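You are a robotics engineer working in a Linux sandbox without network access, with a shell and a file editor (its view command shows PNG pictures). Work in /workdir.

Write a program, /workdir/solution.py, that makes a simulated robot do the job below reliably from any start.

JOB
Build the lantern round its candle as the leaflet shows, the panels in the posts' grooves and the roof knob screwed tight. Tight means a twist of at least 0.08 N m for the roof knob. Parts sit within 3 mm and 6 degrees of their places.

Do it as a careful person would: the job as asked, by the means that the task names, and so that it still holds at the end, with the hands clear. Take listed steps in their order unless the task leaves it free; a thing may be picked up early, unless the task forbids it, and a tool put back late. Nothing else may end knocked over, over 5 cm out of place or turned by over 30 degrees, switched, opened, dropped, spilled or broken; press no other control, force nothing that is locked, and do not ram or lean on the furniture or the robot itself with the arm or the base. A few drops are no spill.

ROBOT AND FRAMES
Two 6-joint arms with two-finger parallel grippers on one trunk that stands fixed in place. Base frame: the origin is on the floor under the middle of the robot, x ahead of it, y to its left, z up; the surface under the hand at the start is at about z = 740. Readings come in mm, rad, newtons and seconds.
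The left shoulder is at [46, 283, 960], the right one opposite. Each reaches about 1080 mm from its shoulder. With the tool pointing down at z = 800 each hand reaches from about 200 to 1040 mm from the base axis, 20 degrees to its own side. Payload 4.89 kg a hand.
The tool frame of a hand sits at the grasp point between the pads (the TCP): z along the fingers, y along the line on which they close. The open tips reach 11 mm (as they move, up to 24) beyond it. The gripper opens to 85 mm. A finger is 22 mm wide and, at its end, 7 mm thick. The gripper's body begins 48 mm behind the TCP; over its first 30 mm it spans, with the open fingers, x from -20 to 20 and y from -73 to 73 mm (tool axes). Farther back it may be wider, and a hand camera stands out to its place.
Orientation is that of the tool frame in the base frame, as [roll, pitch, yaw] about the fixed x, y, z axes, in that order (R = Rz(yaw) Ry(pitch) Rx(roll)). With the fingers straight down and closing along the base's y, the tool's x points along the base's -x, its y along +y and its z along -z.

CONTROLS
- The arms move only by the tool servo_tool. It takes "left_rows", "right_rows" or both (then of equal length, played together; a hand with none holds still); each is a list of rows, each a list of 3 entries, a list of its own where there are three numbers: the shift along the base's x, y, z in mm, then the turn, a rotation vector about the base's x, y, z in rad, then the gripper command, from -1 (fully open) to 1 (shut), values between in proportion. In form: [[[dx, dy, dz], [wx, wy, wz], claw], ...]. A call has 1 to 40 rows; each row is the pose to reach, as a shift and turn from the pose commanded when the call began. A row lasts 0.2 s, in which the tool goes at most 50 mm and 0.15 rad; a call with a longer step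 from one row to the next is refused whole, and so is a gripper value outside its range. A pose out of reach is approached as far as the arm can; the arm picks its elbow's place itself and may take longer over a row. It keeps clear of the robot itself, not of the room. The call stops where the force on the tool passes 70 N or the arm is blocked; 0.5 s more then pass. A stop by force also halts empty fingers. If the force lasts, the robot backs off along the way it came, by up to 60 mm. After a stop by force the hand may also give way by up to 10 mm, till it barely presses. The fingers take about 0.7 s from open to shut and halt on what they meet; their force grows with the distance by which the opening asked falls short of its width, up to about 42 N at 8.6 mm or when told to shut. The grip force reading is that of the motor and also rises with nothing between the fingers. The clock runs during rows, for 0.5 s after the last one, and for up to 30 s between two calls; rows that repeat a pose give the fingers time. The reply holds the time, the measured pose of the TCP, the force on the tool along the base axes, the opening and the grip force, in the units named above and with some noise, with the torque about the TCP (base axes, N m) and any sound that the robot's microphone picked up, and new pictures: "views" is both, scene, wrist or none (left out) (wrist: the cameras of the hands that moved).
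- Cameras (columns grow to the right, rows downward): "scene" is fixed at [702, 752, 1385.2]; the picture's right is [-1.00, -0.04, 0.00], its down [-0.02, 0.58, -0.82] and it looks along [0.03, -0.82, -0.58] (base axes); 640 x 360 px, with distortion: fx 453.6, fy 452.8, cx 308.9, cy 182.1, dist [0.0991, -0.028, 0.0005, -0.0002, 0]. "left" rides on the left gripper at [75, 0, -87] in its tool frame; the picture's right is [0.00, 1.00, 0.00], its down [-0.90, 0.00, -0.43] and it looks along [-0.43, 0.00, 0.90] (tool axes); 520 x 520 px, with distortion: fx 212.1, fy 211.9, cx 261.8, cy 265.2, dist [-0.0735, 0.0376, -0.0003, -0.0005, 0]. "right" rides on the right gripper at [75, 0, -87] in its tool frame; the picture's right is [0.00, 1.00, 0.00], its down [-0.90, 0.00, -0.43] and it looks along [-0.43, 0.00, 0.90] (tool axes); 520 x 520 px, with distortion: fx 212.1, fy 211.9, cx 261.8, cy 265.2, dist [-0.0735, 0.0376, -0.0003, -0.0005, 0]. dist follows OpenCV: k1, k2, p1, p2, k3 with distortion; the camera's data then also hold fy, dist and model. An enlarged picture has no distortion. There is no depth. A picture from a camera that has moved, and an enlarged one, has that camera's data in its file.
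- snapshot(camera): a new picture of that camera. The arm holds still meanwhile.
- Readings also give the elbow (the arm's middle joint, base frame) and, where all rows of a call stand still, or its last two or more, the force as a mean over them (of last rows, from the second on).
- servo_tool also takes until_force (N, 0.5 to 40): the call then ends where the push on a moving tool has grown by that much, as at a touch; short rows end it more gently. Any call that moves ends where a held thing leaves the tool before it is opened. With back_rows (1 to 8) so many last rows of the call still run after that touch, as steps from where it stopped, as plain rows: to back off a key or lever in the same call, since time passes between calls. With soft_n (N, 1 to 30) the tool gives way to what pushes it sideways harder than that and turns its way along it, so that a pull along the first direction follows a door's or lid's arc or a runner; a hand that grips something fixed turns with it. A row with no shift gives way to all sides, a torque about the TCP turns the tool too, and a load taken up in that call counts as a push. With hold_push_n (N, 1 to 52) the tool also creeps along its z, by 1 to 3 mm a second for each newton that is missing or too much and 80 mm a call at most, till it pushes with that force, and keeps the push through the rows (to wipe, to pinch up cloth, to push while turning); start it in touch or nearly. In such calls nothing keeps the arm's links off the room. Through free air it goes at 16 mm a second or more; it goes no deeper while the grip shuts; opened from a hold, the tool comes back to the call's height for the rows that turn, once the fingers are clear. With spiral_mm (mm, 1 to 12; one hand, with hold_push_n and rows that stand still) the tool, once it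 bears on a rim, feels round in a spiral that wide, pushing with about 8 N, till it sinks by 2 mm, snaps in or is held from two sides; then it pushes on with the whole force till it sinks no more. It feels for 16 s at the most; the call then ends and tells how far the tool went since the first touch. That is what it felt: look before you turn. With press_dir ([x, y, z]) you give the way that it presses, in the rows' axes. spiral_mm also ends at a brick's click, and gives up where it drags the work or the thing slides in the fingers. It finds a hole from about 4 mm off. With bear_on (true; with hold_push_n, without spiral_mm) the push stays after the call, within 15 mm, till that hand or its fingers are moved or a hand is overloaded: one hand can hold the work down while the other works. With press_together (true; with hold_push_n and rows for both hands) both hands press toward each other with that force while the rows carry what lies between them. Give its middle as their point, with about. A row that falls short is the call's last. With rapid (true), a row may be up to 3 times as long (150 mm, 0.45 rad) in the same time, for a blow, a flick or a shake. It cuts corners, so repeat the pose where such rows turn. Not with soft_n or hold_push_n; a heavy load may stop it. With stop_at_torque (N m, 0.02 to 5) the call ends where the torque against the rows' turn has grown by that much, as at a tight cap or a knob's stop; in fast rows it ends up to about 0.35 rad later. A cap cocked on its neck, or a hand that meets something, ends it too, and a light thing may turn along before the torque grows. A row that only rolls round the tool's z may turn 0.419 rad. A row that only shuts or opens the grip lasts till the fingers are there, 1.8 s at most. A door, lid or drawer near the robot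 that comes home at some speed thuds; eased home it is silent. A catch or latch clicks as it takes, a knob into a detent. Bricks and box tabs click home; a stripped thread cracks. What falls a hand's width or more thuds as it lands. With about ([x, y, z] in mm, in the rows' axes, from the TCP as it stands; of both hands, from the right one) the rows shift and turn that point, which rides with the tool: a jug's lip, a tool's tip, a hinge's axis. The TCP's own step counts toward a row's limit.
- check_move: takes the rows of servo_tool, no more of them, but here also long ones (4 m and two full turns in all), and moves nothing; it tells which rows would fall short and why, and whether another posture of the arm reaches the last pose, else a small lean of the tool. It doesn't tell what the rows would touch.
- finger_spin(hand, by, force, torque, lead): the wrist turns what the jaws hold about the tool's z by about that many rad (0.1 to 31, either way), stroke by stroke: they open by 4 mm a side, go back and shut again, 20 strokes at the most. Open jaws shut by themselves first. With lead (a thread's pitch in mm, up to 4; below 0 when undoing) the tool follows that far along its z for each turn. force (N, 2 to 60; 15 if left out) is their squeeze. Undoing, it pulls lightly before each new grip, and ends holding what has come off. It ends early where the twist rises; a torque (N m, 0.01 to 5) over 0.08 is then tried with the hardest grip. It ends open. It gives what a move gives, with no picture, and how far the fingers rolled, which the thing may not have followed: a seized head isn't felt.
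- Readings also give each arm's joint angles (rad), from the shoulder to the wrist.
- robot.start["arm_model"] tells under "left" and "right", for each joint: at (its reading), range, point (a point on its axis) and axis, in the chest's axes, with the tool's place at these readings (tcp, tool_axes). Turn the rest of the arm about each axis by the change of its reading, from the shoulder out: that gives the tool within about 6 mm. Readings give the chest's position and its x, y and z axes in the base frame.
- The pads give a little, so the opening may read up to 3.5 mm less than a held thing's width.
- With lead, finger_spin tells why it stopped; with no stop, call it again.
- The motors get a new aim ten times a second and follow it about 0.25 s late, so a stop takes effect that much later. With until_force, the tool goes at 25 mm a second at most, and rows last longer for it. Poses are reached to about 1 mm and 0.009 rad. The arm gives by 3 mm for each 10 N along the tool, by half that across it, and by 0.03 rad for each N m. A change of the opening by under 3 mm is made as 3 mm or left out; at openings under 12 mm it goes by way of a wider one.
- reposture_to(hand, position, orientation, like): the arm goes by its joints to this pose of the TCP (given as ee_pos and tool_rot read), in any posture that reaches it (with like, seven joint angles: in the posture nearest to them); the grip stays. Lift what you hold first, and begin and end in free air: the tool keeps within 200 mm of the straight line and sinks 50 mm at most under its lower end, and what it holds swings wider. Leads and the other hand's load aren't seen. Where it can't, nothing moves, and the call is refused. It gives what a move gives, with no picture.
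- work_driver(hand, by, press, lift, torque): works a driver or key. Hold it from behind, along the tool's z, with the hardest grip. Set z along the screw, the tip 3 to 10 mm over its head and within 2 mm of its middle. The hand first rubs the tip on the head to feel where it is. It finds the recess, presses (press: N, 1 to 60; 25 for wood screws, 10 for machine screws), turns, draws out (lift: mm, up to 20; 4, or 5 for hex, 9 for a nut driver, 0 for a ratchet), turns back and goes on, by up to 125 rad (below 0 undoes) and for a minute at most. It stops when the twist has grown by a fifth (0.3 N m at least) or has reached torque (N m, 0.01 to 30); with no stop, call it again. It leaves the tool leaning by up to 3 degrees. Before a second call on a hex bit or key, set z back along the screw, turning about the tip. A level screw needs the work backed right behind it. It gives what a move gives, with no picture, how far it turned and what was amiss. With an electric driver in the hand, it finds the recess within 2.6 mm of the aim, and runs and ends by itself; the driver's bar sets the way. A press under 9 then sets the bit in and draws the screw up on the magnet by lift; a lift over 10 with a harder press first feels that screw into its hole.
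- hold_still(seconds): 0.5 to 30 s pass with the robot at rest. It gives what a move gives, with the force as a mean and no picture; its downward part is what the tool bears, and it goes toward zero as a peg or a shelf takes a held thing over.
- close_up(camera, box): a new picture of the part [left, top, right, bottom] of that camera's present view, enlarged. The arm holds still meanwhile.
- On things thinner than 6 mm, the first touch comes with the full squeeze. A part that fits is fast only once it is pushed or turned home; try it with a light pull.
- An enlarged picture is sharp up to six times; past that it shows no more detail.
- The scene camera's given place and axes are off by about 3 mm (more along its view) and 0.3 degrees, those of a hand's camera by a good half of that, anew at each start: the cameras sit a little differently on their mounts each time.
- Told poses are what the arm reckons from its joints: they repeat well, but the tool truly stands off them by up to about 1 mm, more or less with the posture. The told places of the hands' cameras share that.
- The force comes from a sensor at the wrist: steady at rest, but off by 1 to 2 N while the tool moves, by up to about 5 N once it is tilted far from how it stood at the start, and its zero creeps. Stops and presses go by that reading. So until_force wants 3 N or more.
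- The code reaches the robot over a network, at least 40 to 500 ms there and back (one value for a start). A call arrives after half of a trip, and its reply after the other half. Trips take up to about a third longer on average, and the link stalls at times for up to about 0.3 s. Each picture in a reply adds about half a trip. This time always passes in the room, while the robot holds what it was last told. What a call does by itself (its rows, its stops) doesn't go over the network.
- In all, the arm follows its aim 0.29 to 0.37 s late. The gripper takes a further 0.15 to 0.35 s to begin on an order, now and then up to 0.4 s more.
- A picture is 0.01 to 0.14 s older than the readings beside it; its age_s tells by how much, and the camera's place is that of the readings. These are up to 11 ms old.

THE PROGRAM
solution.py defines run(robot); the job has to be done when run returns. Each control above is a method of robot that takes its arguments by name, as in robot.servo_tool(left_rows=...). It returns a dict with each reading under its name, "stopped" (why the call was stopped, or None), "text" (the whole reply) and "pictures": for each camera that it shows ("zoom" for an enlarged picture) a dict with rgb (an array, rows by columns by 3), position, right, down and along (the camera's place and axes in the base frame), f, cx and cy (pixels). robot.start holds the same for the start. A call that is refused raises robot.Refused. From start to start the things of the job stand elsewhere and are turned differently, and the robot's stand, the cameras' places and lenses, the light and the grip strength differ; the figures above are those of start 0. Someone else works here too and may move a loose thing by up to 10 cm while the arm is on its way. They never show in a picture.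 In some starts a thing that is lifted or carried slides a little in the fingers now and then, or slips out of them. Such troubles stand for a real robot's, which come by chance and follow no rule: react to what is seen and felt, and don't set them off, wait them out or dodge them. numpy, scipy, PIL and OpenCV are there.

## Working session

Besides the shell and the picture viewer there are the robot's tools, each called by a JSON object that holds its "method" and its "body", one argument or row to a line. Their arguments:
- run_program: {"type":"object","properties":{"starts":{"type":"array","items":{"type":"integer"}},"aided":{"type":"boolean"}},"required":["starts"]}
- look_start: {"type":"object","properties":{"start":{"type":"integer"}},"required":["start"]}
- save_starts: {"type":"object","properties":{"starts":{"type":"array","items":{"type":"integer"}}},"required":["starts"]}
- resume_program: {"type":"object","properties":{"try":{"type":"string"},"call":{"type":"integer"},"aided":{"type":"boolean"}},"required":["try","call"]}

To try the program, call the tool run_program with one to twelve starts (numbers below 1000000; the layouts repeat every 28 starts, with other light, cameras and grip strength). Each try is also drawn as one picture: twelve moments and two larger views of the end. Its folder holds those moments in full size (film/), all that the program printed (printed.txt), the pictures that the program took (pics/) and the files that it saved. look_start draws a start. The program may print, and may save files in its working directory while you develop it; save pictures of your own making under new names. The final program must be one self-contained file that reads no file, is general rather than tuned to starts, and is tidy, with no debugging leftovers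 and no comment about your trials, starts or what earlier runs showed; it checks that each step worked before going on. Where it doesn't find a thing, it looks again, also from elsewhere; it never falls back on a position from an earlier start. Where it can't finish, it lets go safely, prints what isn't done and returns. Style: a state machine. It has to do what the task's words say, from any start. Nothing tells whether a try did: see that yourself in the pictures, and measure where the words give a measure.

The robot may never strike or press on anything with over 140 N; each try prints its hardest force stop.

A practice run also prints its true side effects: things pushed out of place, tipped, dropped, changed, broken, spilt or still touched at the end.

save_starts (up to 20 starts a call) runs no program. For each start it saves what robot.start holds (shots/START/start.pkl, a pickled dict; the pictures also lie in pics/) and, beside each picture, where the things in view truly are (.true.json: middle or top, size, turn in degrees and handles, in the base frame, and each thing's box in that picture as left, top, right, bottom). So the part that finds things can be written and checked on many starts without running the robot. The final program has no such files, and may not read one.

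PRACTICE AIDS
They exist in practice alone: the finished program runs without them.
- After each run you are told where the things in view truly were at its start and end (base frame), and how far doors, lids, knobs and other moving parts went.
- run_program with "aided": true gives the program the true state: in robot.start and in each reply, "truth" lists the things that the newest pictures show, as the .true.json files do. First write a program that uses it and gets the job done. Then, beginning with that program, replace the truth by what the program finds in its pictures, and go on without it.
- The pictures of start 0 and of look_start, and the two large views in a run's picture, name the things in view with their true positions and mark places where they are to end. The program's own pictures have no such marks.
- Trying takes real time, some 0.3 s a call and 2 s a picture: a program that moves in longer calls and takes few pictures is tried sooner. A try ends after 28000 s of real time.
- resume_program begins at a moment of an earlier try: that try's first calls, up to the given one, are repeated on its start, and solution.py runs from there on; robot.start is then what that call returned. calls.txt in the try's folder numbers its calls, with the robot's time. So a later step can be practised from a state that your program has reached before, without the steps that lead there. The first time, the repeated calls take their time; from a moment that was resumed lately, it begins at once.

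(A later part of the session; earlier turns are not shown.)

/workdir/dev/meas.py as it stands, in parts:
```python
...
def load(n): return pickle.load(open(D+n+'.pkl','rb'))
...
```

```bash
cd /workdir; cat src/c_vision.py src/d_arm.py
```

```text
# ---------------------------------------------------------------------------------------------
# Seeing: shapes are fitted to the edges in the hand cameras' pictures.
# ---------------------------------------------------------------------------------------------

def camera_pose(picture):
    told = np.eye(4)
    told[:3, :3] = Rotation.from_matrix(np.c_[picture["right"], picture["down"], picture["along"]]).as_matrix()
    told[:3, 3] = picture["position"]
    return told


def lookup(image, pixels):
    """The image's values at these pixels (any shape ending in 2)."""
    flat = pixels.reshape(-1, 2).astype(np.float32)
    padded = np.resize(flat, (-(-len(flat) // 512), 512, 2))
    values = cv2.remap(image, padded, None, cv2.INTER_LINEAR, borderMode=cv2.BORDER_REPLICATE)
    return values.reshape(padded.shape[0] * 512, -1)[:len(flat)].reshape(pixels.shape[:-1] + (-1,))


def edge_field(image, blur):
    """Each pixel's edge as strength * (cos, sin) of twice its normal's angle; soft shadows count little."""
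    def tensor(sigma):
        smooth = cv2.GaussianBlur(image, (0, 0), sigma)
        dx, dy = (cv2.Sobel(smooth, cv2.CV_32F, *order) / 8 for order in ((1, 0), (0, 1)))
        return (dx * dx).sum(axis=2), (dy * dy).sum(axis=2), (dx * dy).sum(axis=2)

    xx, yy, xy = tensor(0.9)
    wide = tensor(2.7)
    sharp = np.maximum(np.sqrt(xx + yy) - np.sqrt(wide[0] + wide[1]) - 0.3, 0)
    field = np.dstack([xx - yy, 2 * xy]) * (sharp / (sharp + 2.0) / (xx + yy + 1e-6))[..., None]
    return cv2.GaussianBlur(field, (0, 0), blur) * max(1.0, math.hypot(blur, 1.2) / 1.2) if blur > 0.3 else field


class View:
    """An enlarged (hence undistorted) picture, its camera and the things that may stand in the way."""

    def __init__(self, picture, camera, blockers):
        self.rgb = np.asarray(picture["rgb"], np.float32)
        self.image = cv2.GaussianBlur(16 * np.sqrt(self.rgb + 8), (0, 0), 0.7)
        self.f, self.centre = picture["f"], vec(picture["cx"], picture["cy"])
        self.camera, self.blockers = camera, blockers

    def project(self, points):
        local = carry(inverse(self.camera), points)
        depth = np.maximum(local[..., 2], 1.0)
        return self.centre + self.f * local[..., :2] / depth[..., None], depth

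    def inside(self, pixels, border=3):
        return ((pixels > border) & (pixels < vec(*self.rgb.shape[1::-1]) - 1 - border)).all(axis=-1)

    def sees(self, points, others=()):
        seen = self.inside(self.project(points)[0])
        for shape, where in list(self.blockers) + list(others):
            back = inverse(where)
            if seen.any():
                seen[seen] = ~shape.hides(carry(back, place_of(self.camera)), carry(back, points[seen]), -0.3)
        return seen

    def trace(self, shape, where, others=()):
        """The visible edge points of a shape: their places, pixels, picture normals and mm per pixel."""
        eye = carry(inverse(where), place_of(self.camera))
        points, tangents = shape.outline(eye)
        free = ~shape.hides(eye, points)
        points, tangents = carry(where, points[free]), tangents[free] @ where[:3, :3].T
        pixels, depth = self.project(points)
        along = self.project(points + tangents)[0] - pixels
        length = np.linalg.norm(along, axis=1)
        keep = self.sees(points, others) & (length * depth / self.f > 0.12)
        normals = along[keep, ::-1] * (-1, 1) / length[keep, None]
        return points[keep], pixels[keep], normals, depth[keep] / self.f

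    def slopes(self, points, normals):
        """How many pixels edge points move along their normals for a mm along each base axis."""
        pixels = self.project(points)[0]
        return np.stack([((self.project(points + 0.1 * axis)[0] - pixels) * normals).sum(axis=1) * 10
                         for axis in (X, Y, Z)], axis=1)

    def peaks(self, pixels, normals, reach, count=4):
        """The strongest edges along each normal: their offsets in pixels and strengths from 0 to 1."""
        steps = np.arange(-reach - 2, reach + 3)
        across = normals[:, ::-1] * (-1, 1)
        grid = pixels[:, None] + steps[:, None] * normals[:, None]
        profile = sum(lookup(self.image, grid + k * across[:, None]) for k in (-2, -0.7, 0.7, 2)) / 4
        slope = np.linalg.norm(profile[:, 2:] - profile[:, :-2], axis=2) / 2
        left, middle, right = slope[:, :-2], slope[:, 1:-1], slope[:, 2:]
        offsets = steps[2:-2] + 0.5 * (left - right) / np.minimum(left - 2 * middle + right, -1e-6)
        nearby = cv2.dilate(slope.astype(np.float32), np.ones((1, 7), np.uint8))[:, 1:-1]
        strength = np.where((middle > left) & (middle >= right) & (middle > 0.4 * nearby), middle, 0)
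        best = np.argsort(-strength, axis=1)[:, :count]
        strength = np.maximum(np.take_along_axis(strength, best, axis=1) - 1.0, 0)
        return np.clip(np.take_along_axis(offsets, best, axis=1), -reach, reach), strength / (strength + 2.5)


def nudged(where, twist, pivot):
    return shifted(turned(where, twist[3:], pivot), twist[:3])


def match(views, shape, where, others, reach, pivot):
    """Edge candidates for a shape: how each point moves with a twist about the pivot, offsets, strengths."""
    rows, offsets, strengths, grains = [np.zeros((0, 6))], [np.zeros((0, 4))], [np.zeros((0, 4))], [np.zeros(0)]
    for view in views:
        points, pixels, normals, grain = view.trace(shape, where, others)
        if len(points):
            found, strength = view.peaks(pixels, normals, int(np.clip(reach / np.median(grain), 4, 60)))
            slopes = view.slopes(points, normals) * grain[:, None]
            rows.append(np.c_[slopes, np.cross(points - pivot, slopes)])
            offsets.append(found * grain[:, None])
            strengths.append(strength)
            grains.append(grain)
    return np.vstack(rows), np.vstack(offsets), np.vstack(strengths), np.concatenate(grains)


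def support(views, shape, where, others=()):
    """The share of a shape's visible edges that the pictures bear out, and their visible length."""
    _, offsets, strengths, grain = match(views, shape, where, others, 1.0, place_of(where))
    near = np.abs(offsets) < np.maximum(1.3 * grain, 0.35)[:, None]
    hits = np.minimum((strengths * near).max(axis=1, initial=0) * 3, 1)
    return (hits.mean() if len(hits) else 0.0), len(hits) * shape.spacing


def refine(views, shape, guess, freedom, others=(), reach=2.0, pivot=None, start=None):
    """Fits a pose to the edges near it. The freedom's columns are the twists expected of the guess."""
    pivot = carry(guess, shape.middle) if pivot is None else pivot
    amount = np.zeros(freedom.shape[1]) if start is None else start.copy()
    for window in (reach, reach / 2, reach / 4, 0.0):
        rows, offsets, strengths, grain = match(views, shape, nudged(guess, freedom @ amount, pivot), others,
                                                1.5 * window + 0.8, pivot + (freedom @ amount)[:3])
        rows, step = rows @ freedom, np.zeros_like(amount)
        for width in window * vec(0.7, 0.6, 0.5, 0.4, 0.35):
            sigma = np.maximum(width, np.maximum(0.8 * grain, 0.15))
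            weights = strengths * np.exp(-0.5 * ((offsets - (rows @ step)[:, None]) / sigma[:, None]) ** 2)
            weights *= (shape.spacing / 8 / np.maximum(0.5 * grain, 0.15) ** 2 / (weights.sum(axis=1) + 0.15))[:, None]
            normal = rows.T @ (weights.sum(axis=1)[:, None] * rows) + np.eye(len(amount))
            step = np.linalg.solve(normal, rows.T @ (weights * offsets).sum(axis=1) - amount)
        amount += step
    return nudged(guess, freedom @ amount, pivot)


def freedoms(shift=(0, 0, 0), turn=(0, 0, 0), axes=np.eye(3)):
    """Expected errors along and about three axes (the columns of axes), as twists."""
    columns = [np.r_[axis * size, 0, 0, 0] for axis, size in zip(axes.T, shift) if size]
    columns += [np.r_[0, 0, 0, axis * size] for axis, size in zip(axes.T, turn) if size]
    return np.array(columns).T


def locate(views, shape, guess, freedom, others=(), pivot=None):
    """Searches up to twice the freedom around a guess; gives the best pose and its support."""
    pivot = carry(guess, shape.middle) if pivot is None else pivot
    traces = [(view,) + view.trace(shape, guess, others) for view in views]
    traces = [trace for trace in traces if len(trace[1]) > 5]
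    if not traces:
        return guess, 0.0
    points = np.vstack([trace[1] for trace in traces])
    travel = vec(*[np.sqrt(((twist[:3] + np.cross(twist[3:], points - pivot)) ** 2).sum(axis=1).mean())
                   for twist in freedom.T])
    stride = 0.7
    while np.prod(2 * np.floor(2 * travel / stride) + 1) > 4000:
        stride *= 1.1
    amounts = vec(*itertools.product(*[np.arange(-(2 * t // stride), 2 * t // stride + 1) * stride / max(t, 1e-9)
                                       for t in travel]))
    twists = amounts @ freedom.T
    turns = Rotation.from_rotvec(twists[:, 3:]).as_matrix()
    scores = -0.004 * (amounts ** 2).sum(axis=1)
    for view, points, _, normals, grain in traces:
        pick = np.linspace(0, len(points) - 1, min(len(points), 150)).astype(int)
        pixels = view.project((points[pick] - pivot) @ turns.transpose(0, 2, 1) + pivot + twists[:, None, :3])[0]
        field = lookup(edge_field(view.image, 0.4 * stride / np.median(grain)), pixels)
        nx, ny = normals[pick].T
        agreement = (field[..., 0] * (nx * nx - ny * ny) + field[..., 1] * 2 * nx * ny) * view.inside(pixels)
        scores += np.clip(agreement, -0.2, 0.8).mean(axis=1) / len(traces)
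    best = guess, -1.0
    for _ in range(3):
        top = np.argmax(scores)
        if scores[top] > -np.inf:
            found = refine(views, shape, guess, freedom, others, max(1.2, stride), pivot, amounts[top])
            best = max(best, (found, support(views, shape, found, others)[0]), key=lambda fit: fit[1])
            scores[np.linalg.norm((amounts - amounts[top]) * travel, axis=1) < 1.8 * stride] = -np.inf
    return best


# ---------------------------------------------------------------------------------------------
# The arms
# ---------------------------------------------------------------------------------------------

OPEN = 85.0
CAMERA_MOUNT = np.eye(4)
CAMERA_MOUNT[:3] = ((0, -0.9028, -0.4301, 75), (1, 0, 0, 0), (0, -0.4301, 0.9028, -87))
CAMERA_MOUNT[:3, :3] = Rotation.from_matrix(CAMERA_MOUNT[:3, :3]).as_matrix()


def tool_pose(at, yaw=0.0, lean=0.0, roll=0.0):
    """Fingers down; the yaw turns them, the lean tips them away from the camera, the roll to a side."""
    return pose(at, yaw * Z) @ pose(turn=(math.pi - lean) * Y) @ pose(turn=roll * X)


class Hand:
    """One arm with its gripper and camera."""

    def __init__(self, robot, side):
        self.robot, self.side, self.sign = robot, side, 1 if side == "left" else -1
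        self.lens = robot.start["pictures"][side]
        self.mount_error = np.eye(4)    # how the camera truly sits, in its own frame
        self.offset = np.zeros(3)       # brings this arm's reckoning in line with the other's
        self.drift = np.zeros(3)        # the camera's reckoning less the tool's
        self.claw = -1.0
        self.read(robot.start)
        self.drift = place_of(camera_pose(self.lens) @ inverse(CAMERA_MOUNT)) - place_of(self.told)

    def read(self, reply):
        def reading(name):
            return np.array(reply[f"{self.side}_{name}"], float)

        self.told = pose(reading("ee_pos"), Rotation.from_euler("xyz", reading("tool_rot")).as_rotvec())
        self.force, self.torque = reading("wrist_force"), reading("ft_torque")
        self.width, self.squeeze = float(reading("grip_width")), float(reading("finger_force"))
        self.joints = np.delete(reading("joint angles"), 2)
        self.stopped, self.text = reply["stopped"], reply["text"]

    @property
    def tool(self):
        return shifted(self.told, self.drift + self.offset)

    def play(self, steps, **options):
        """Runs rows of (shift, turn) from the pose now commanded."""
        rows = [[[float(v) for v in shift], [float(v) for v in turn], self.claw] for shift, turn in steps]
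        self.read(self.robot.servo_tool(**{self.side + "_rows": rows}, **options))

    def shift(self, shift, turn=(0, 0, 0), step=40.0, rest=1, **options):
        shift, turn = np.asarray(shift, float), np.asarray(turn, float)
        count = min(38, math.ceil(max(np.linalg.norm(shift) / step, np.linalg.norm(turn) / 0.14, 1)))
        shares = [k / count for k in range(1, count + 1)] + [1] * rest
        self.play([(shift * share, turn * share) for share in shares], **options)

    def move(self, goal, **options):
        self.shift(place_of(goal) - place_of(self.tool), turn_between(self.tool, goal), **options)

    def settle(self, goal, within=0.35, tries=4):
        """Goes to a pose near by, and makes up for what the arm falls short or over."""
        for _ in range(tries):
            miss = np.linalg.norm((place_of(goal) - place_of(self.tool)) * (1, 1, 0.4))
            if miss < within and np.linalg.norm(turn_between(self.tool, goal)) < 0.004:
                break
            self.move(goal)

    def jaws(self, width):
        self.claw = float(np.clip(1 - 2 * width / OPEN, -1, 1))
        self.shift((0, 0, 0))

    def look(self, points, margin=5.0):
        """An enlarged picture that takes in these points."""
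        local = carry(inverse(self.tool @ CAMERA_MOUNT @ self.mount_error), np.reshape(points, (-1, 3)))
        depth = np.maximum(local[:, 2:], 20.0)
        flat = np.r_[(local[:, :2] - margin) / depth, (local[:, :2] + margin) / depth].clip(-1.3, 1.3)
        pixels = vec(self.lens["cx"], self.lens["cy"]) + self.lens["f"] * flat
        size = self.lens["rgb"].shape[0]
        half = np.clip(np.ptp(pixels, axis=0).max() / 2, size / 12, size / 2)
        middle = np.clip((pixels.min(axis=0) + pixels.max(axis=0)) / 2, half, size - half)
        corners = [int(round(v)) for v in np.r_[middle - half, middle + half]]
        picture = self.robot.close_up(camera=self.side, box=corners)["pictures"]["zoom"]
        tool = camera_pose(picture) @ inverse(CAMERA_MOUNT)
        self.drift += 0.5 * (place_of(tool) - place_of(self.told) - self.drift)
        tool = shifted(tool, self.offset)
        view = View(picture, tool @ CAMERA_MOUNT @ self.mount_error, [(gripper_shape(self.width), tool)])
        view.tool = tool
        return view

    def facing(self, point, distance, yaw=0.0, lean=0.0):
        """The tool pose that puts a point on the camera's axis."""
        tool = tool_pose((0, 0, 0), yaw, lean)
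        return shifted(tool, point - carry(tool @ CAMERA_MOUNT, distance * Z))
```

```bash
cd /workdir; cat dev/build.sh dev/dbg.py dev/lib.py dev/mont.py dev/kin.py; cat dev/x3.py
```

```text
#!/bin/bash
cd /workdir; cat src/[a-z]_*.py > solution.py; for f in "$@"; do cat dev/$f >> solution.py; done; python3 -m py_compile solution.py

# ---- development hooks ----
import pickle, time
np.set_printoptions(precision=2,suppress=True,linewidth=200)
NPIC=[0]
def fmt(T): return f'{place_of(T)} yaw {yaw_of(T)/DEG:.2f} tilt {T[:2,2]/DEG}'
def draw(view,items,name):
    im=cv2.resize(view.rgb.astype('u1'),None,fx=1.5,fy=1.5,interpolation=cv2.INTER_CUBIC)
    for k,(sh,w) in enumerate(items):
        for u,v in view.trace(sh,w,[i for i in items if i[1] is not w])[1]: cv2.circle(im,(int((1.5*u+.25)*16),int((1.5*v+.25)*16)),12,[(0,255,0),(0,255,255),(255,255,0),(255,0,255)][k%4],-1,cv2.LINE_AA,4)
    NPIC[0]+=1
    cv2.imwrite(f'v{NPIC[0]:03d}_{name}.png',im[...,::-1])
_read=Hand.read
def read(self,reply):
    _read(self,reply); self.time=reply.get('time_s')
    extra=[l for l in reply['text'].split('\n') if l and not l.startswith(('left_','right_','time_s','chest','left joints','right joints','stops so','stopped in row'))]
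    if extra and not getattr(Hand,'quiet',0): print('      >>',self.time,extra)
Hand.read=read
def show(H,t=''): print(f'{t:14s} t{H.time} p{place_of(H.tool)} r{turn_between(tool_pose((0,0,0)),H.tool)/DEG} F{H.force} T{H.torque} w{H.width} g{H.squeeze}',(H.stopped or '')[:60].replace('(left hand)','').replace('(right hand)',''))
def truth(H,name=None):
    r=H.robot.snapshot(camera=H.side)
    for t in r.get('truth',[]):
        if name is None or name in t['name']: print('    TRUE',t['name'],t['centre'],t['yaw'],t['tilt'],t['foot_top_z'])
def calibrate(H,base):
    from scipy.optimize import least_squares
    data=[]
    for yaw,lean,dist in [(0,-15,290),(0,15,300),(-H.sign*90,0,300),(H.sign*80,-30,290)]:
        g=H.facing(carry(base,(0,0,30)),dist,yaw*DEG,lean*DEG); g[2,3]=max(g[2,3],935)
        H.move(g); v=H.look(carry(base,BASE.corners))
        w,s=locate([v],BASE,base,freedoms((3,3,1.5),(0,0,.02)));w=refine([v],BASE,w,freedoms((3,3,3),(.003,.003,.02)))
        data.append((v.camera,inverse(v.camera)@w))
    def res(x):
        B=pose(x[6:9]+carry(base,(0,0,30)),(0,0,x[9]));m=pose(x[:3],x[3:6]);o=[x[:3]/1.8,x[3:6]/.003]
        for C,rel in data:
            e=C@m@rel@pose((0,0,30));o+=[(place_of(e)-place_of(B))/vec(.25,.25,.45),turn_between(B,e)/vec(.004,.004,.001)]
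        return np.concatenate(o)
    r=least_squares(res,np.zeros(10));x=r.x;print('mount',x[:3],x[3:6]/DEG,'base',x[6:9],x[9]/DEG,'rms',r.fun.std())
    H.mount_error=pose(x[:3],x[3:6]);H.offset=-x[6:9]
    return pose(place_of(base),(0,0,x[9]))
import sys,pickle,glob,time,os
exec(''.join(open(f).read() for f in sorted(glob.glob('/workdir/src/[a-z]_*.py'))))
np.set_printoptions(precision=2,suppress=True,linewidth=190)
def loadv(f,width=85):
    rgb,cam,fo,c,tool=pickle.load(open(f,'rb'))[:5]
    v=View(dict(rgb=rgb,f=fo,cx=c[0],cy=c[1]),cam,[(gripper_shape(width),tool)]);v.tool=tool;return v
def drawv(view,items,name,k=1.5):
    im=cv2.resize(view.rgb.astype('u1'),None,fx=k,fy=k,interpolation=cv2.INTER_CUBIC)
    for j,(sh,w) in enumerate(items):
        for u,v in view.trace(sh,w,[i for i in items if i[1] is not w])[1]: cv2.circle(im,(int((k*u+k/2-.5)*16),int((k*v+k/2-.5)*16)),12,[(0,255,0),(0,255,255),(255,255,0),(255,0,255)][j%4],-1,cv2.LINE_AA,4)
    cv2.imwrite(name,im[...,::-1])
def line(v,W,a,b,thr=6,tag=''):
    from scipy.ndimage import gaussian_filter1d as g1
    from scipy.signal import find_peaks
    a=vec(*a);b=vec(*b);L=np.linalg.norm(b-a);P=a+np.arange(0,L,.05)[:,None]*(b-a)/L
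    val=lookup(cv2.GaussianBlur(v.image,(0,0),.8),v.project(carry(W,P))[0])
    g=np.linalg.norm(g1(val,3,axis=0,order=1),axis=1)*20;k,_=find_peaks(g,prominence=thr);ax=np.argmax(abs(b-a))
    print(tag,'xyz'[ax],' '.join(f'{P[i,ax]:.2f}({g[i]:.0f})' for i in k))
def fmt(T): return f'{place_of(T)} yaw {yaw_of(T)/DEG:.2f} tilt {T[:2,2]/DEG}'
import sys
from PIL import Image, ImageDraw
def mont(files,out,cols=3,size=None):
    ims=[Image.open(f).convert('RGB') for f in files]
    if size: ims=[i.resize((size,int(size*i.height/i.width)),Image.LANCZOS) for i in ims]
    w=max(i.width for i in ims);h=max(i.height for i in ims)
    W=Image.new('RGB',(w*min(cols,len(ims)),h*((len(ims)+cols-1)//cols)))
    for k,(i,f) in enumerate(zip(ims,files)):
        ImageDraw.Draw(i).text((3,3),f.split('/')[-1][:-4],fill=(0,255,0)); W.paste(i,((k%cols)*w,(k//cols)*h))
    W.save(out)
if __name__=='__main__':
    mont(sys.argv[4:],'/workdir/pics/'+sys.argv[1]+'.png',int(sys.argv[2]),int(sys.argv[3]) or None)
import numpy as np
from scipy.spatial.transform import Rotation as Ro
DOWN=np.diag([-1.,1,-1])
def rz(a): return Ro.from_rotvec([0,0,a]).as_matrix()
def tool(yaw,lean): return rz(yaw)@DOWN@Ro.from_rotvec([0,-lean,0]).as_matrix()
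def margin(s,p,R):
    W=np.array(p)-242*R[:,2]-[60,420*s,960]
    phi=np.arctan2(W[1],W[0])+s*np.arcsin(134/np.hypot(W[0],W[1]))
    e=np.array([np.cos(phi),np.sin(phi),0]);n=np.array([-e[1],e[0],0])
    u=np.cross(R[:,2],n);u/=np.linalg.norm(u)
    V=W-100*u
    return 817-np.hypot(V@e,V[2])
if __name__=='__main__':
    print(tool(0,0.3)[:,2], tool(np.pi/2,0.3)[:,2])
    L=[0,10,20,30,40,50]
    for name,(bx,by) in dict(A=(775,-65),B=(825,-15),C=(775,35),D=(775,-165)).items():
        print('==',name)
        def show(t,s,p,yaw):
            print(f'{t:22s}',p,'yaw',yaw,' '.join(f'{margin(s,p,tool(np.radians(yaw),np.radians(l))):5.0f}' for l in L))
        show('L far post',1,(bx+143,by+162,900),0)
        show('L far post',1,(bx+143,by+162,900),-90)
        show('L far socket',1,(bx+57,by-57,920),0)
        show('L far socket',1,(bx+57,by-57,920),-90)
        show('R far post',-1,(bx+143,by+228,900),0)
        show('R far socket',-1,(bx+57,by+57,920),0)
        show('L far panel',1,(bx+145,by+365,890),90)
        show('L far panel',1,(bx+145,by+365,890),-90)
        show('L panel +x hi',1,(bx+57,by,1020),-90)
        show('L panel -x hi',1,(bx-57,by,1020),-90)
        show('L panel -y hi',1,(bx,by-57,1020),0)
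        show('L panel +y hi',1,(bx,by+57,1020),0)
        show('L frame',1,(bx,by+61,930),0)
        show('R knob hi',-1,(bx,by,1030),0)
        show('L knob hi',1,(bx,by,1030),0)
def run(robot):
    L=Hand(robot,'left'); R=Hand(robot,'right')
    R.move(tool_pose((480,-290,1050)))
    base=calibrate(L,pose((775,35,749)))
    print('cal',repr(L.mount_error[:3,3]),turn_between(np.eye(4),L.mount_error)*1000,L.offset)
    jobs=[((852,197),180,(1,1),0),((852,263),-90,(-1,1),0),((918,197),-90,(-1,-1),90),((918,263),0,(1,-1),90)]
    posts=[]
    for n,(xy,yaw,c,turn) in enumerate(jobs):
        P=pose((*xy,753),(0,0,yaw*DEG)); gy=-turn*DEG; lean=10*DEG
        L.claw=1-2*45/85
        L.move(tool_pose((*xy,960),gy,lean)); 
        L.move(tool_pose((*xy,935),gy,lean))
        v=L.look(carry(P,square(16,140)),10)
        P,s=locate([v],POST,P,freedoms((2,2,0.5),(0,0,.05)),pivot=carry(P,(0,0,140))); print('post',fmt(P),s); draw(v,[(POST,P)],'post')
        g=tool_pose(carry(P,(0,0,135)),gy+wrap(yaw_of(P),QUARTER),lean)
        L.move(g,step=15); L.settle(g); show(L,'at grasp')
        L.jaws(0); show(L,'shut'); rel=inverse(L.tool)@P
        L.shift((0,0,30),step=6,until_force=15); show(L,'lifted')
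        L.shift((0,0,125)); 
        goal=base@pose((c[0]*58,c[1]*58,34),(0,0,(yaw+turn)*DEG))
        L.move(shifted(goal,(0,0,125))@inverse(rel)); L.move(goal@inverse(rel)); show(L,'hover')
        v1=L.look(carry(L.tool@rel,POST.corners),15)
        for it in range(3):
            v=L.look(carry(goal,square(30,0)))
            W0=v.tool@rel
            b,sb=locate([v],BASE,base,freedoms((1,1,0)),[(POST,W0)])
            if it==0:
                W=refine([v1,v],POST,W0,freedoms((1.5,.7,1.5),(.005,.02,.005),v.tool[:3,:3]),pivot=place_of(v.tool),reach=3); draw(v1,[(POST,W),(BASE,b)],'held')
            else: W=refine([v],POST,W0,freedoms((.5,.5,0)),pivot=place_of(v.tool))
            rel=inverse(v.tool)@W
            goal=b@pose((c[0]*58,c[1]*58,34),(0,0,(yaw+turn)*DEG))
            print('  base',place_of(b),sb,'held moved',place_of(W)-place_of(W0),turn_between(W0,W)/DEG,support([v],POST,W),'err',place_of(W)-place_of(goal),turn_between(goal,W)/DEG)
            draw(v,[(POST,W),(BASE,b)],'hover')
            if np.linalg.norm((place_of(W)-place_of(goal))[:2])<.25: break
            L.settle(shifted(L.tool,np.zeros(3))@inverse(v.tool)@goal@inverse(rel),.25)
        for k in range(4):
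            L.shift((0,0,-7),step=1.5,until_force=5); show(L,'down'); print('      foot',place_of(L.tool@rel)-place_of(goal)+[0,0,4])
            if L.stopped: break
        L.shift((0,0,0),rest=2); show(L,'still')
        v=L.look(carry(goal,square(30,0))); draw(v,[(POST,v.tool@rel),(BASE,b)],'down')
        if place_of(L.tool@rel)[2]>776:
            L.shift((0,0,0),hold_push_n=10,spiral_mm=3,press_dir=[0,0,-1]); show(L,'spiral'); print('      foot',place_of(L.tool@rel)-place_of(goal)+[0,0,4])
        L.shift((0,0,-8),step=1,until_force=22); show(L,'push'); print('      foot',place_of(L.tool@rel)-place_of(goal)+[0,0,4])
        L.shift((0,0,8),step=1,until_force=30); show(L,'pull'); print('      foot',place_of(L.tool@rel)-place_of(goal)+[0,0,4])
        L.shift((0,0,-10),step=1,until_force=5); show(L,'back'); print('      foot',place_of(L.tool@rel)-place_of(goal)+[0,0,4])
        W=L.tool@rel
        L.jaws(45); show(L,'open'); L.shift((0,0,50))
        v=L.look(carry(W,square(16,140)),10)
        W=pose(place_of(W),(0,0,yaw_of(W)))
        P,s=locate([v],POST,W,freedoms((2,2,0.5),(0,0,.05)),pivot=carry(W,(0,0,140))); print('placed',fmt(P),s); draw(v,[(POST,P)],'placed')
    truth(L,'post')
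```

```bash
cd /workdir; cat dev/x4.py dev/x5.py; ls pics shots/0 shots/0/pics runs/010_start1 runs/009_start4 | head -150; python3 -c "
import pickle
s=pickle.load(open('shots/0/start.pkl','rb'))
print(s.keys()); print(s['arm_model']); print(s['text'][:3000])"
```

```text
def keep(v,name): pickle.dump((v.rgb.astype('u1'),v.camera,v.f,v.centre,v.tool),open(name+'.pkl','wb')); draw(v,[],name)
def run(robot):
    L=Hand(robot,'left'); R=Hand(robot,'right')
    T={t['name']:vec(*t['centre']) for t in robot.start['truth']}
    # frame
    c=T['top frame']; L.jaws(55)
    g=tool_pose((c[0],c[1]+60.6,749+22),0); L.move(shifted(g,(0,0,150))); L.move(g,step=20,until_force=15); show(L,'at frame')
    L.jaws(0); show(L,'shut'); F=pose((c[0],c[1],749)); rel=inverse(L.tool)@F
    L.shift((0,0,40),step=8); L.shift((0,0,0),rest=3); show(L,'lifted'); v=L.look(carry(L.tool@rel,FRAME.corners)); draw(v,[(FRAME,v.tool@rel)],'frame_held')
    L.move(tool_pose((600,200,1000))); L.move(tool_pose((600,120,1000),0,0,0)@pose(turn=(-65*DEG,0,0))); show(L,'tilted'); W=L.tool@rel; print(W)
    R.move(R.facing(place_of(W),300,90*DEG,55*DEG)); show(R,'looker')
    v=R.look(carry(W,FRAME.corners)); keep(v,'frame_under'); pickle.dump(W,open('frameW.pkl','wb'))
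    v=R.look(carry(W,square(20,0,58,-58))); keep(v,'frame_under2')
    R.move(tool_pose((520,-250,1000)))
    L.move(tool_pose((600,200,1000))); L.move(shifted(g,(0,0,30))); L.move(shifted(g,(0,0,-3)),step=3,until_force=5); L.jaws(55); L.shift((0,0,200))
    L.move(tool_pose((520,300,1000))); L.jaws(85)
    for name,shape,z,w,yaw in [('lantern roof',ROOF,749+44+22,60,0),('cupola dome',DOME,749+20,75,0),('roof knob',KNOB,749+24.5,50,0)]:
        c=T[name]; R.jaws(w); g=tool_pose((c[0],c[1],z),yaw*DEG); R.move(shifted(g,(0,0,150))); R.move(shifted(g,(0,0,30)));R.move(g,step=6,until_force=15); show(R,'at '+name)
        R.jaws(0); show(R,'shut'); rel=inverse(R.tool)@pose((c[0],c[1],749))
        R.shift((0,0,30),step=8); R.shift((0,0,0),rest=3); show(R,'lifted'); v=R.look(carry(R.tool@rel,shape.corners),15); draw(v,[(shape,v.tool@rel)],name.split()[1]+'_held')
        R.shift((0,0,120))
        R.move(tool_pose((600,-100,1000),0,0,0)@pose(turn=(65*DEG,0,0))); W=R.tool@rel
        L.move(L.facing(place_of(W),300 if shape is ROOF else 220,-90*DEG,55*DEG)); show(L,'looker')
        v=L.look(carry(W,shape.corners),8); keep(v,name.split()[1]+'_under'); pickle.dump(W,open(name.split()[1]+'W.pkl','wb'))
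        L.move(tool_pose((520,300,1000)))
        if shape is ROOF:
            R.move(shifted(g,(0,0,100)));R.move(shifted(g,(0,0,10)));R.move(shifted(g,(0,0,-3)),step=3,until_force=5); R.jaws(w); roof=R.tool@rel; R.shift((0,0,100))
        else:
            goal=roof@pose((0,0,90)); R.move(shifted(goal,(0,0,80))@inverse(rel)); R.settle(goal@inverse(rel))
            for it in range(2):
                v=R.look(carry(goal,box((-30,-30,-35),(30,30,20))))
                W,s=locate([v],shape,v.tool@rel,freedoms((1.5,1.5,0))); rel=inverse(v.tool)@W
                roof,s2=locate([v],ROOF,roof,freedoms((1.5,1.5,0)),[(shape,W)]); goal=roof@pose((0,0,90))
                print('err',place_of(W)-place_of(goal),s,s2); draw(v,[(shape,W),(ROOF,roof)],'hover')
                R.settle(shifted(R.tool,place_of(goal)-place_of(W)))
            R.shift((0,0,-35),step=2,until_force=5); show(R,'down'); print('   foot',place_of(R.tool@rel)-place_of(roof))
            if shape is DOME:
                R.jaws(w); R.shift((0,0,60)); v=R.look(carry(goal,box((-30,-30,-35),(30,30,20)))); keep(v,'dome_on'); R.shift((0,0,60))
            else:
                R.shift((0,0,0),rest=4,hold_push_n=5); show(R,'pressed'); print('   foot',place_of(R.tool@rel)-place_of(roof))
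                v=R.look(carry(goal,box((-30,-30,-35),(30,30,20)))); keep(v,'knob_on')
                for k in range(4):
                    R.read(robot.finger_spin(hand='right',by=12,force=20,torque=0.12,lead=1.5)); show(R,'spun'); print('   foot',place_of(R.tool@rel)-place_of(roof))
                    v=R.look(carry(goal,box((-30,-30,-35),(30,30,20)))); keep(v,'knob_spun')
                    truth(R,'roof')
                R.jaws(60); R.shift((0,0,80))
    v=R.look(carry(roof,ROOF.corners)); keep(v,'end')
    R.move(tool_pose((800,-100,1100),0,25*DEG)); v=R.look([(1000,-300,740),(1200,300,1000),(1000,300,740)]); keep(v,'leaflet')
    truth(R,'o')
def keep(v,name): pickle.dump((v.rgb.astype('u1'),v.camera,v.f,v.centre,v.tool),open(name+'.pkl','wb')); draw(v,[],name)
def run(robot):
    L=Hand(robot,'left'); R=Hand(robot,'right')
    T={t['name']:vec(*t['centre']) for t in robot.start['truth']}
    c=T['top frame']; L.jaws(55)
    g=tool_pose((c[0],c[1]+60.6,749+25),0); L.move(shifted(g,(0,0,150))); L.move(g,step=20,until_force=15)
    L.jaws(0); F=pose((c[0],c[1],749)); rel=inverse(L.tool)@F
    L.shift((0,0,40),step=8)
    L.move(tool_pose((600,200,1000))); L.move(tool_pose((600,150,950),0,0,65*DEG)); show(L,'tilted'); W=L.tool@rel; print(W)
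    R.move(tool_pose((600,-250,1000))); R.move(R.facing(place_of(W),300,90*DEG,60*DEG)); show(R,'looker')
    v=R.look(carry(W,FRAME.corners)); keep(v,'frame_under'); pickle.dump(W,open('frameW.pkl','wb'))
    v=R.look(carry(W,square(20,0,58,-58))); keep(v,'frame_under2')
    v=R.look(carry(W,square(20,0,-58,58))); keep(v,'frame_under3')
    R.move(tool_pose((520,-250,1000)))
    L.move(tool_pose((600,200,1000))); L.move(shifted(g,(0,0,30))); L.move(shifted(g,(0,0,-3)),step=3,until_force=5); L.jaws(55); L.shift((0,0,200))
    L.move(tool_pose((520,300,1000))); L.jaws(85)
    for name,shape,z,w,yaw in [('lantern roof',ROOF,749+45+22,60,0),('cupola dome',DOME,749+22,75,0),('roof knob',KNOB,749+26,45,0)]:
        c=T[name]; R.jaws(w); g=tool_pose((c[0],c[1],z),yaw*DEG); R.move(shifted(g,(0,0,150))); R.move(shifted(g,(0,0,30)));R.move(g,step=6,until_force=15)
        R.jaws(0); show(R,'shut'); rel=inverse(R.tool)@pose((c[0],c[1],749))
        R.shift((0,0,30),step=8); R.shift((0,0,120))
        for roll in (65,0):
            R.move(tool_pose((600,-130,950),0,0,-roll*DEG) if roll else tool_pose((600,-130,1030),90*DEG)); W=R.tool@rel
            L.move(L.facing(place_of(W),300 if shape is ROOF else 240,-90*DEG,62*DEG)); show(L,'looker')
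            v=L.look(carry(W,shape.corners),8); keep(v,name.split()[1]+f'_under{roll}'); pickle.dump(W,open(name.split()[1]+f'W{roll}.pkl','wb'))
            L.shift((0,60,0))
        L.move(tool_pose((520,300,1000)))
        R.move(shifted(g,(0,0,150)));R.move(shifted(g,(0,0,10)));R.move(shifted(g,(0,0,-3)),step=3,until_force=5); R.jaws(w); R.shift((0,0,130))
pics:
all_left.png
all_right.png
all_scene.png
d_left0.png
d_left6.png
d_right0.png
d_right6.png
leaf.png
m1.png
m2.png
o0.png
o3.png
o6.png
o7.png
parts.png

runs/009_start4:
calls.txt
domeW.pkl
dome_on.pkl
dome_under.pkl
end.pkl
film
film.png
frameW.pkl
frame_under.pkl
frame_under2.pkl
knobW.pkl
knob_on.pkl
knob_spun.pkl
knob_under.pkl
leaflet.pkl
pics
printed.txt
roofW.pkl
roof_under.pkl
solution.py
v001_frame_held.png
v002_frame_under.png
v003_frame_under2.png
v004_roof_held.png
v005_roof_under.png
v006_dome_held.png
v007_dome_under.png
v008_hover.png
v009_hover.png
v010_dome_on.png
v011_knob_held.png
v012_knob_under.png
v013_hover.png
v014_hover.png
v015_knob_on.png
v016_knob_spun.png
v017_knob_spun.png
v018_knob_spun.png
v019_knob_spun.png
v020_end.png
v021_leaflet.png

runs/010_start1:
calls.txt
domeW0.pkl
domeW65.pkl
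dome_under0.pkl
dome_under65.pkl
film
film.png
frameW.pkl
frame_under.pkl
frame_under2.pkl
frame_under3.pkl
knobW0.pkl
knobW65.pkl
knob_under0.pkl
knob_under65.pkl
pics
printed.txt
roofW0.pkl
roofW65.pkl
roof_under0.pkl
roof_under65.pkl
solution.py
v001_frame_under.png
v002_frame_under2.png
v003_frame_under3.png
v004_roof_under65.png
v005_roof_under0.png
v006_dome_under65.png
v007_dome_under0.png
v008_knob_under65.png
v009_knob_under0.png

shots/0:
pics
start.pkl

shots/0/pics:
000_left.json
000_left.png
000_left.true.json
000_right.json
000_right.png
000_right.true.json
000_scene.json
000_scene.png
000_scene.true.json
dict_keys(['stopped', 'text', 'time_s', 'left_ee_pos', 'left_tool_rot', 'left_wrist_force', 'left_ft_torque', 'left_grip_width', 'left_finger_force', 'left_joint angles', 'left_elbow', 'right_ee_pos', 'right_tool_rot', 'right_wrist_force', 'right_ft_torque', 'right_grip_width', 'right_finger_force', 'right_joint angles', 'right_elbow', 'chest position', 'chest axes', 'pictures', 'arm_model'])
{'left': {'at': [0.10559, 0.32446, 0.0, 1.4289, 1.75283, 1.57097, 0.10507], 'range': [[-2.96706, 2.96706], [-1.65806, 1.95477], [0.0, 0.0], [0.03491, 2.86234], [-1.15192, 4.76475], [-2.96706, 2.96706], [-3.05433, 3.05433]], 'point': [[60.0, 420.0, 0.0], [45.5, 282.8, 0.0], [45.5, 282.8, 0.0], [194.0, 398.8, 402.8], [577.4, 358.1, 331.6], [564.0, 231.8, 331.6], [663.4, 221.3, 231.6]], 'axis': [[0.0, 0.0, -1.0], [0.1054, 0.9944, 0.0], [0.0, 0.0, 0.0], [0.1054, 0.9944, 0.0], [-0.1054, -0.9944, 0.0], [0.9944, -0.1054, -0.0007], [0.0006, -0.0002, 1.0]], 'slides': [False, False, False, False, False, False, False], 'tcp': [663.3, 221.4, 89.5], 'tool_axes': [[-1.0, 0.0005, 0.0006], [0.0005, 1.0, 0.0002], [-0.0006, 0.0002, -1.0]]}, 'right': {'at': [-0.05672, 0.13369, 0.0, 1.6352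, 1.76889, 1.57097, -0.05672], 'range': [[-2.96706, 2.96706], [-1.65806, 1.95477], [0.0, 0.0], [0.03491, 2.86234], [-1.15192, 4.76475], [-2.96706, 2.96706], [-3.05433, 3.05433]], 'point': [[60.0, -420.0, 0.0], [67.8, -282.2, 0.0], [67.8, -282.2, 0.0], [117.0, -416.2, 421.2], [500.7, -438.0, 344.0], [507.9, -311.2, 344.0], [607.7, -316.9, 244.0]], 'axis': [[0.0, 0.0, 1.0], [0.0567, 0.9984, 0.0], [0.0, 0.0, 0.0], [0.0567, 0.9984, 0.0], [-0.0567, -0.9984, 0.0], [-0.9984, 0.0567, 0.0], [0.0, -0.0002, -1.0]], 'slides': [False, False, False, False, False, False, False], 'tcp': [607.7, -317.0, 102.0], 'tool_axes': [[-1.0, 0.0001, 0.0], [0.0001, 1.0, -0.0002], [0.0, -0.0002, -1.0]]}}
time_s: 0.0
left_ee_pos: [663.2, 221.3, 1049.3]
left_tool_rot: [3.141, 0.0, 3.141]
left_wrist_force: [0.0, 0.0, 0.0]
left_ft_torque: [0.0, 0.0, 0.0]
left_grip_width: 85.1
left_finger_force: 0.0
left_joint angles: [0.105, 0.325, 0.0, 1.429, 1.752, 1.571, 0.105]
left_elbow: [194.1, 399.0, 1363.0]
right_ee_pos: [607.7, -317.0, 1062.1]
right_tool_rot: [-3.141, 0.0, 3.141]
right_wrist_force: [0.0, 0.0, 0.0]
right_ft_torque: [0.0, 0.0, 0.0]
right_grip_width: 85.1
right_finger_force: 0.0
right_joint angles: [-0.058, 0.134, 0.0, 1.635, 1.77, 1.571, -0.056]
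right_elbow: [117.0, -416.0, 1381.1]
chest position: [0.1, -0.1, 960.1]
chest axes: [[1.0, 0.0, 0.0], [0.0, 1.0, 0.0], [0.0, 0.0, 1.0]]
```

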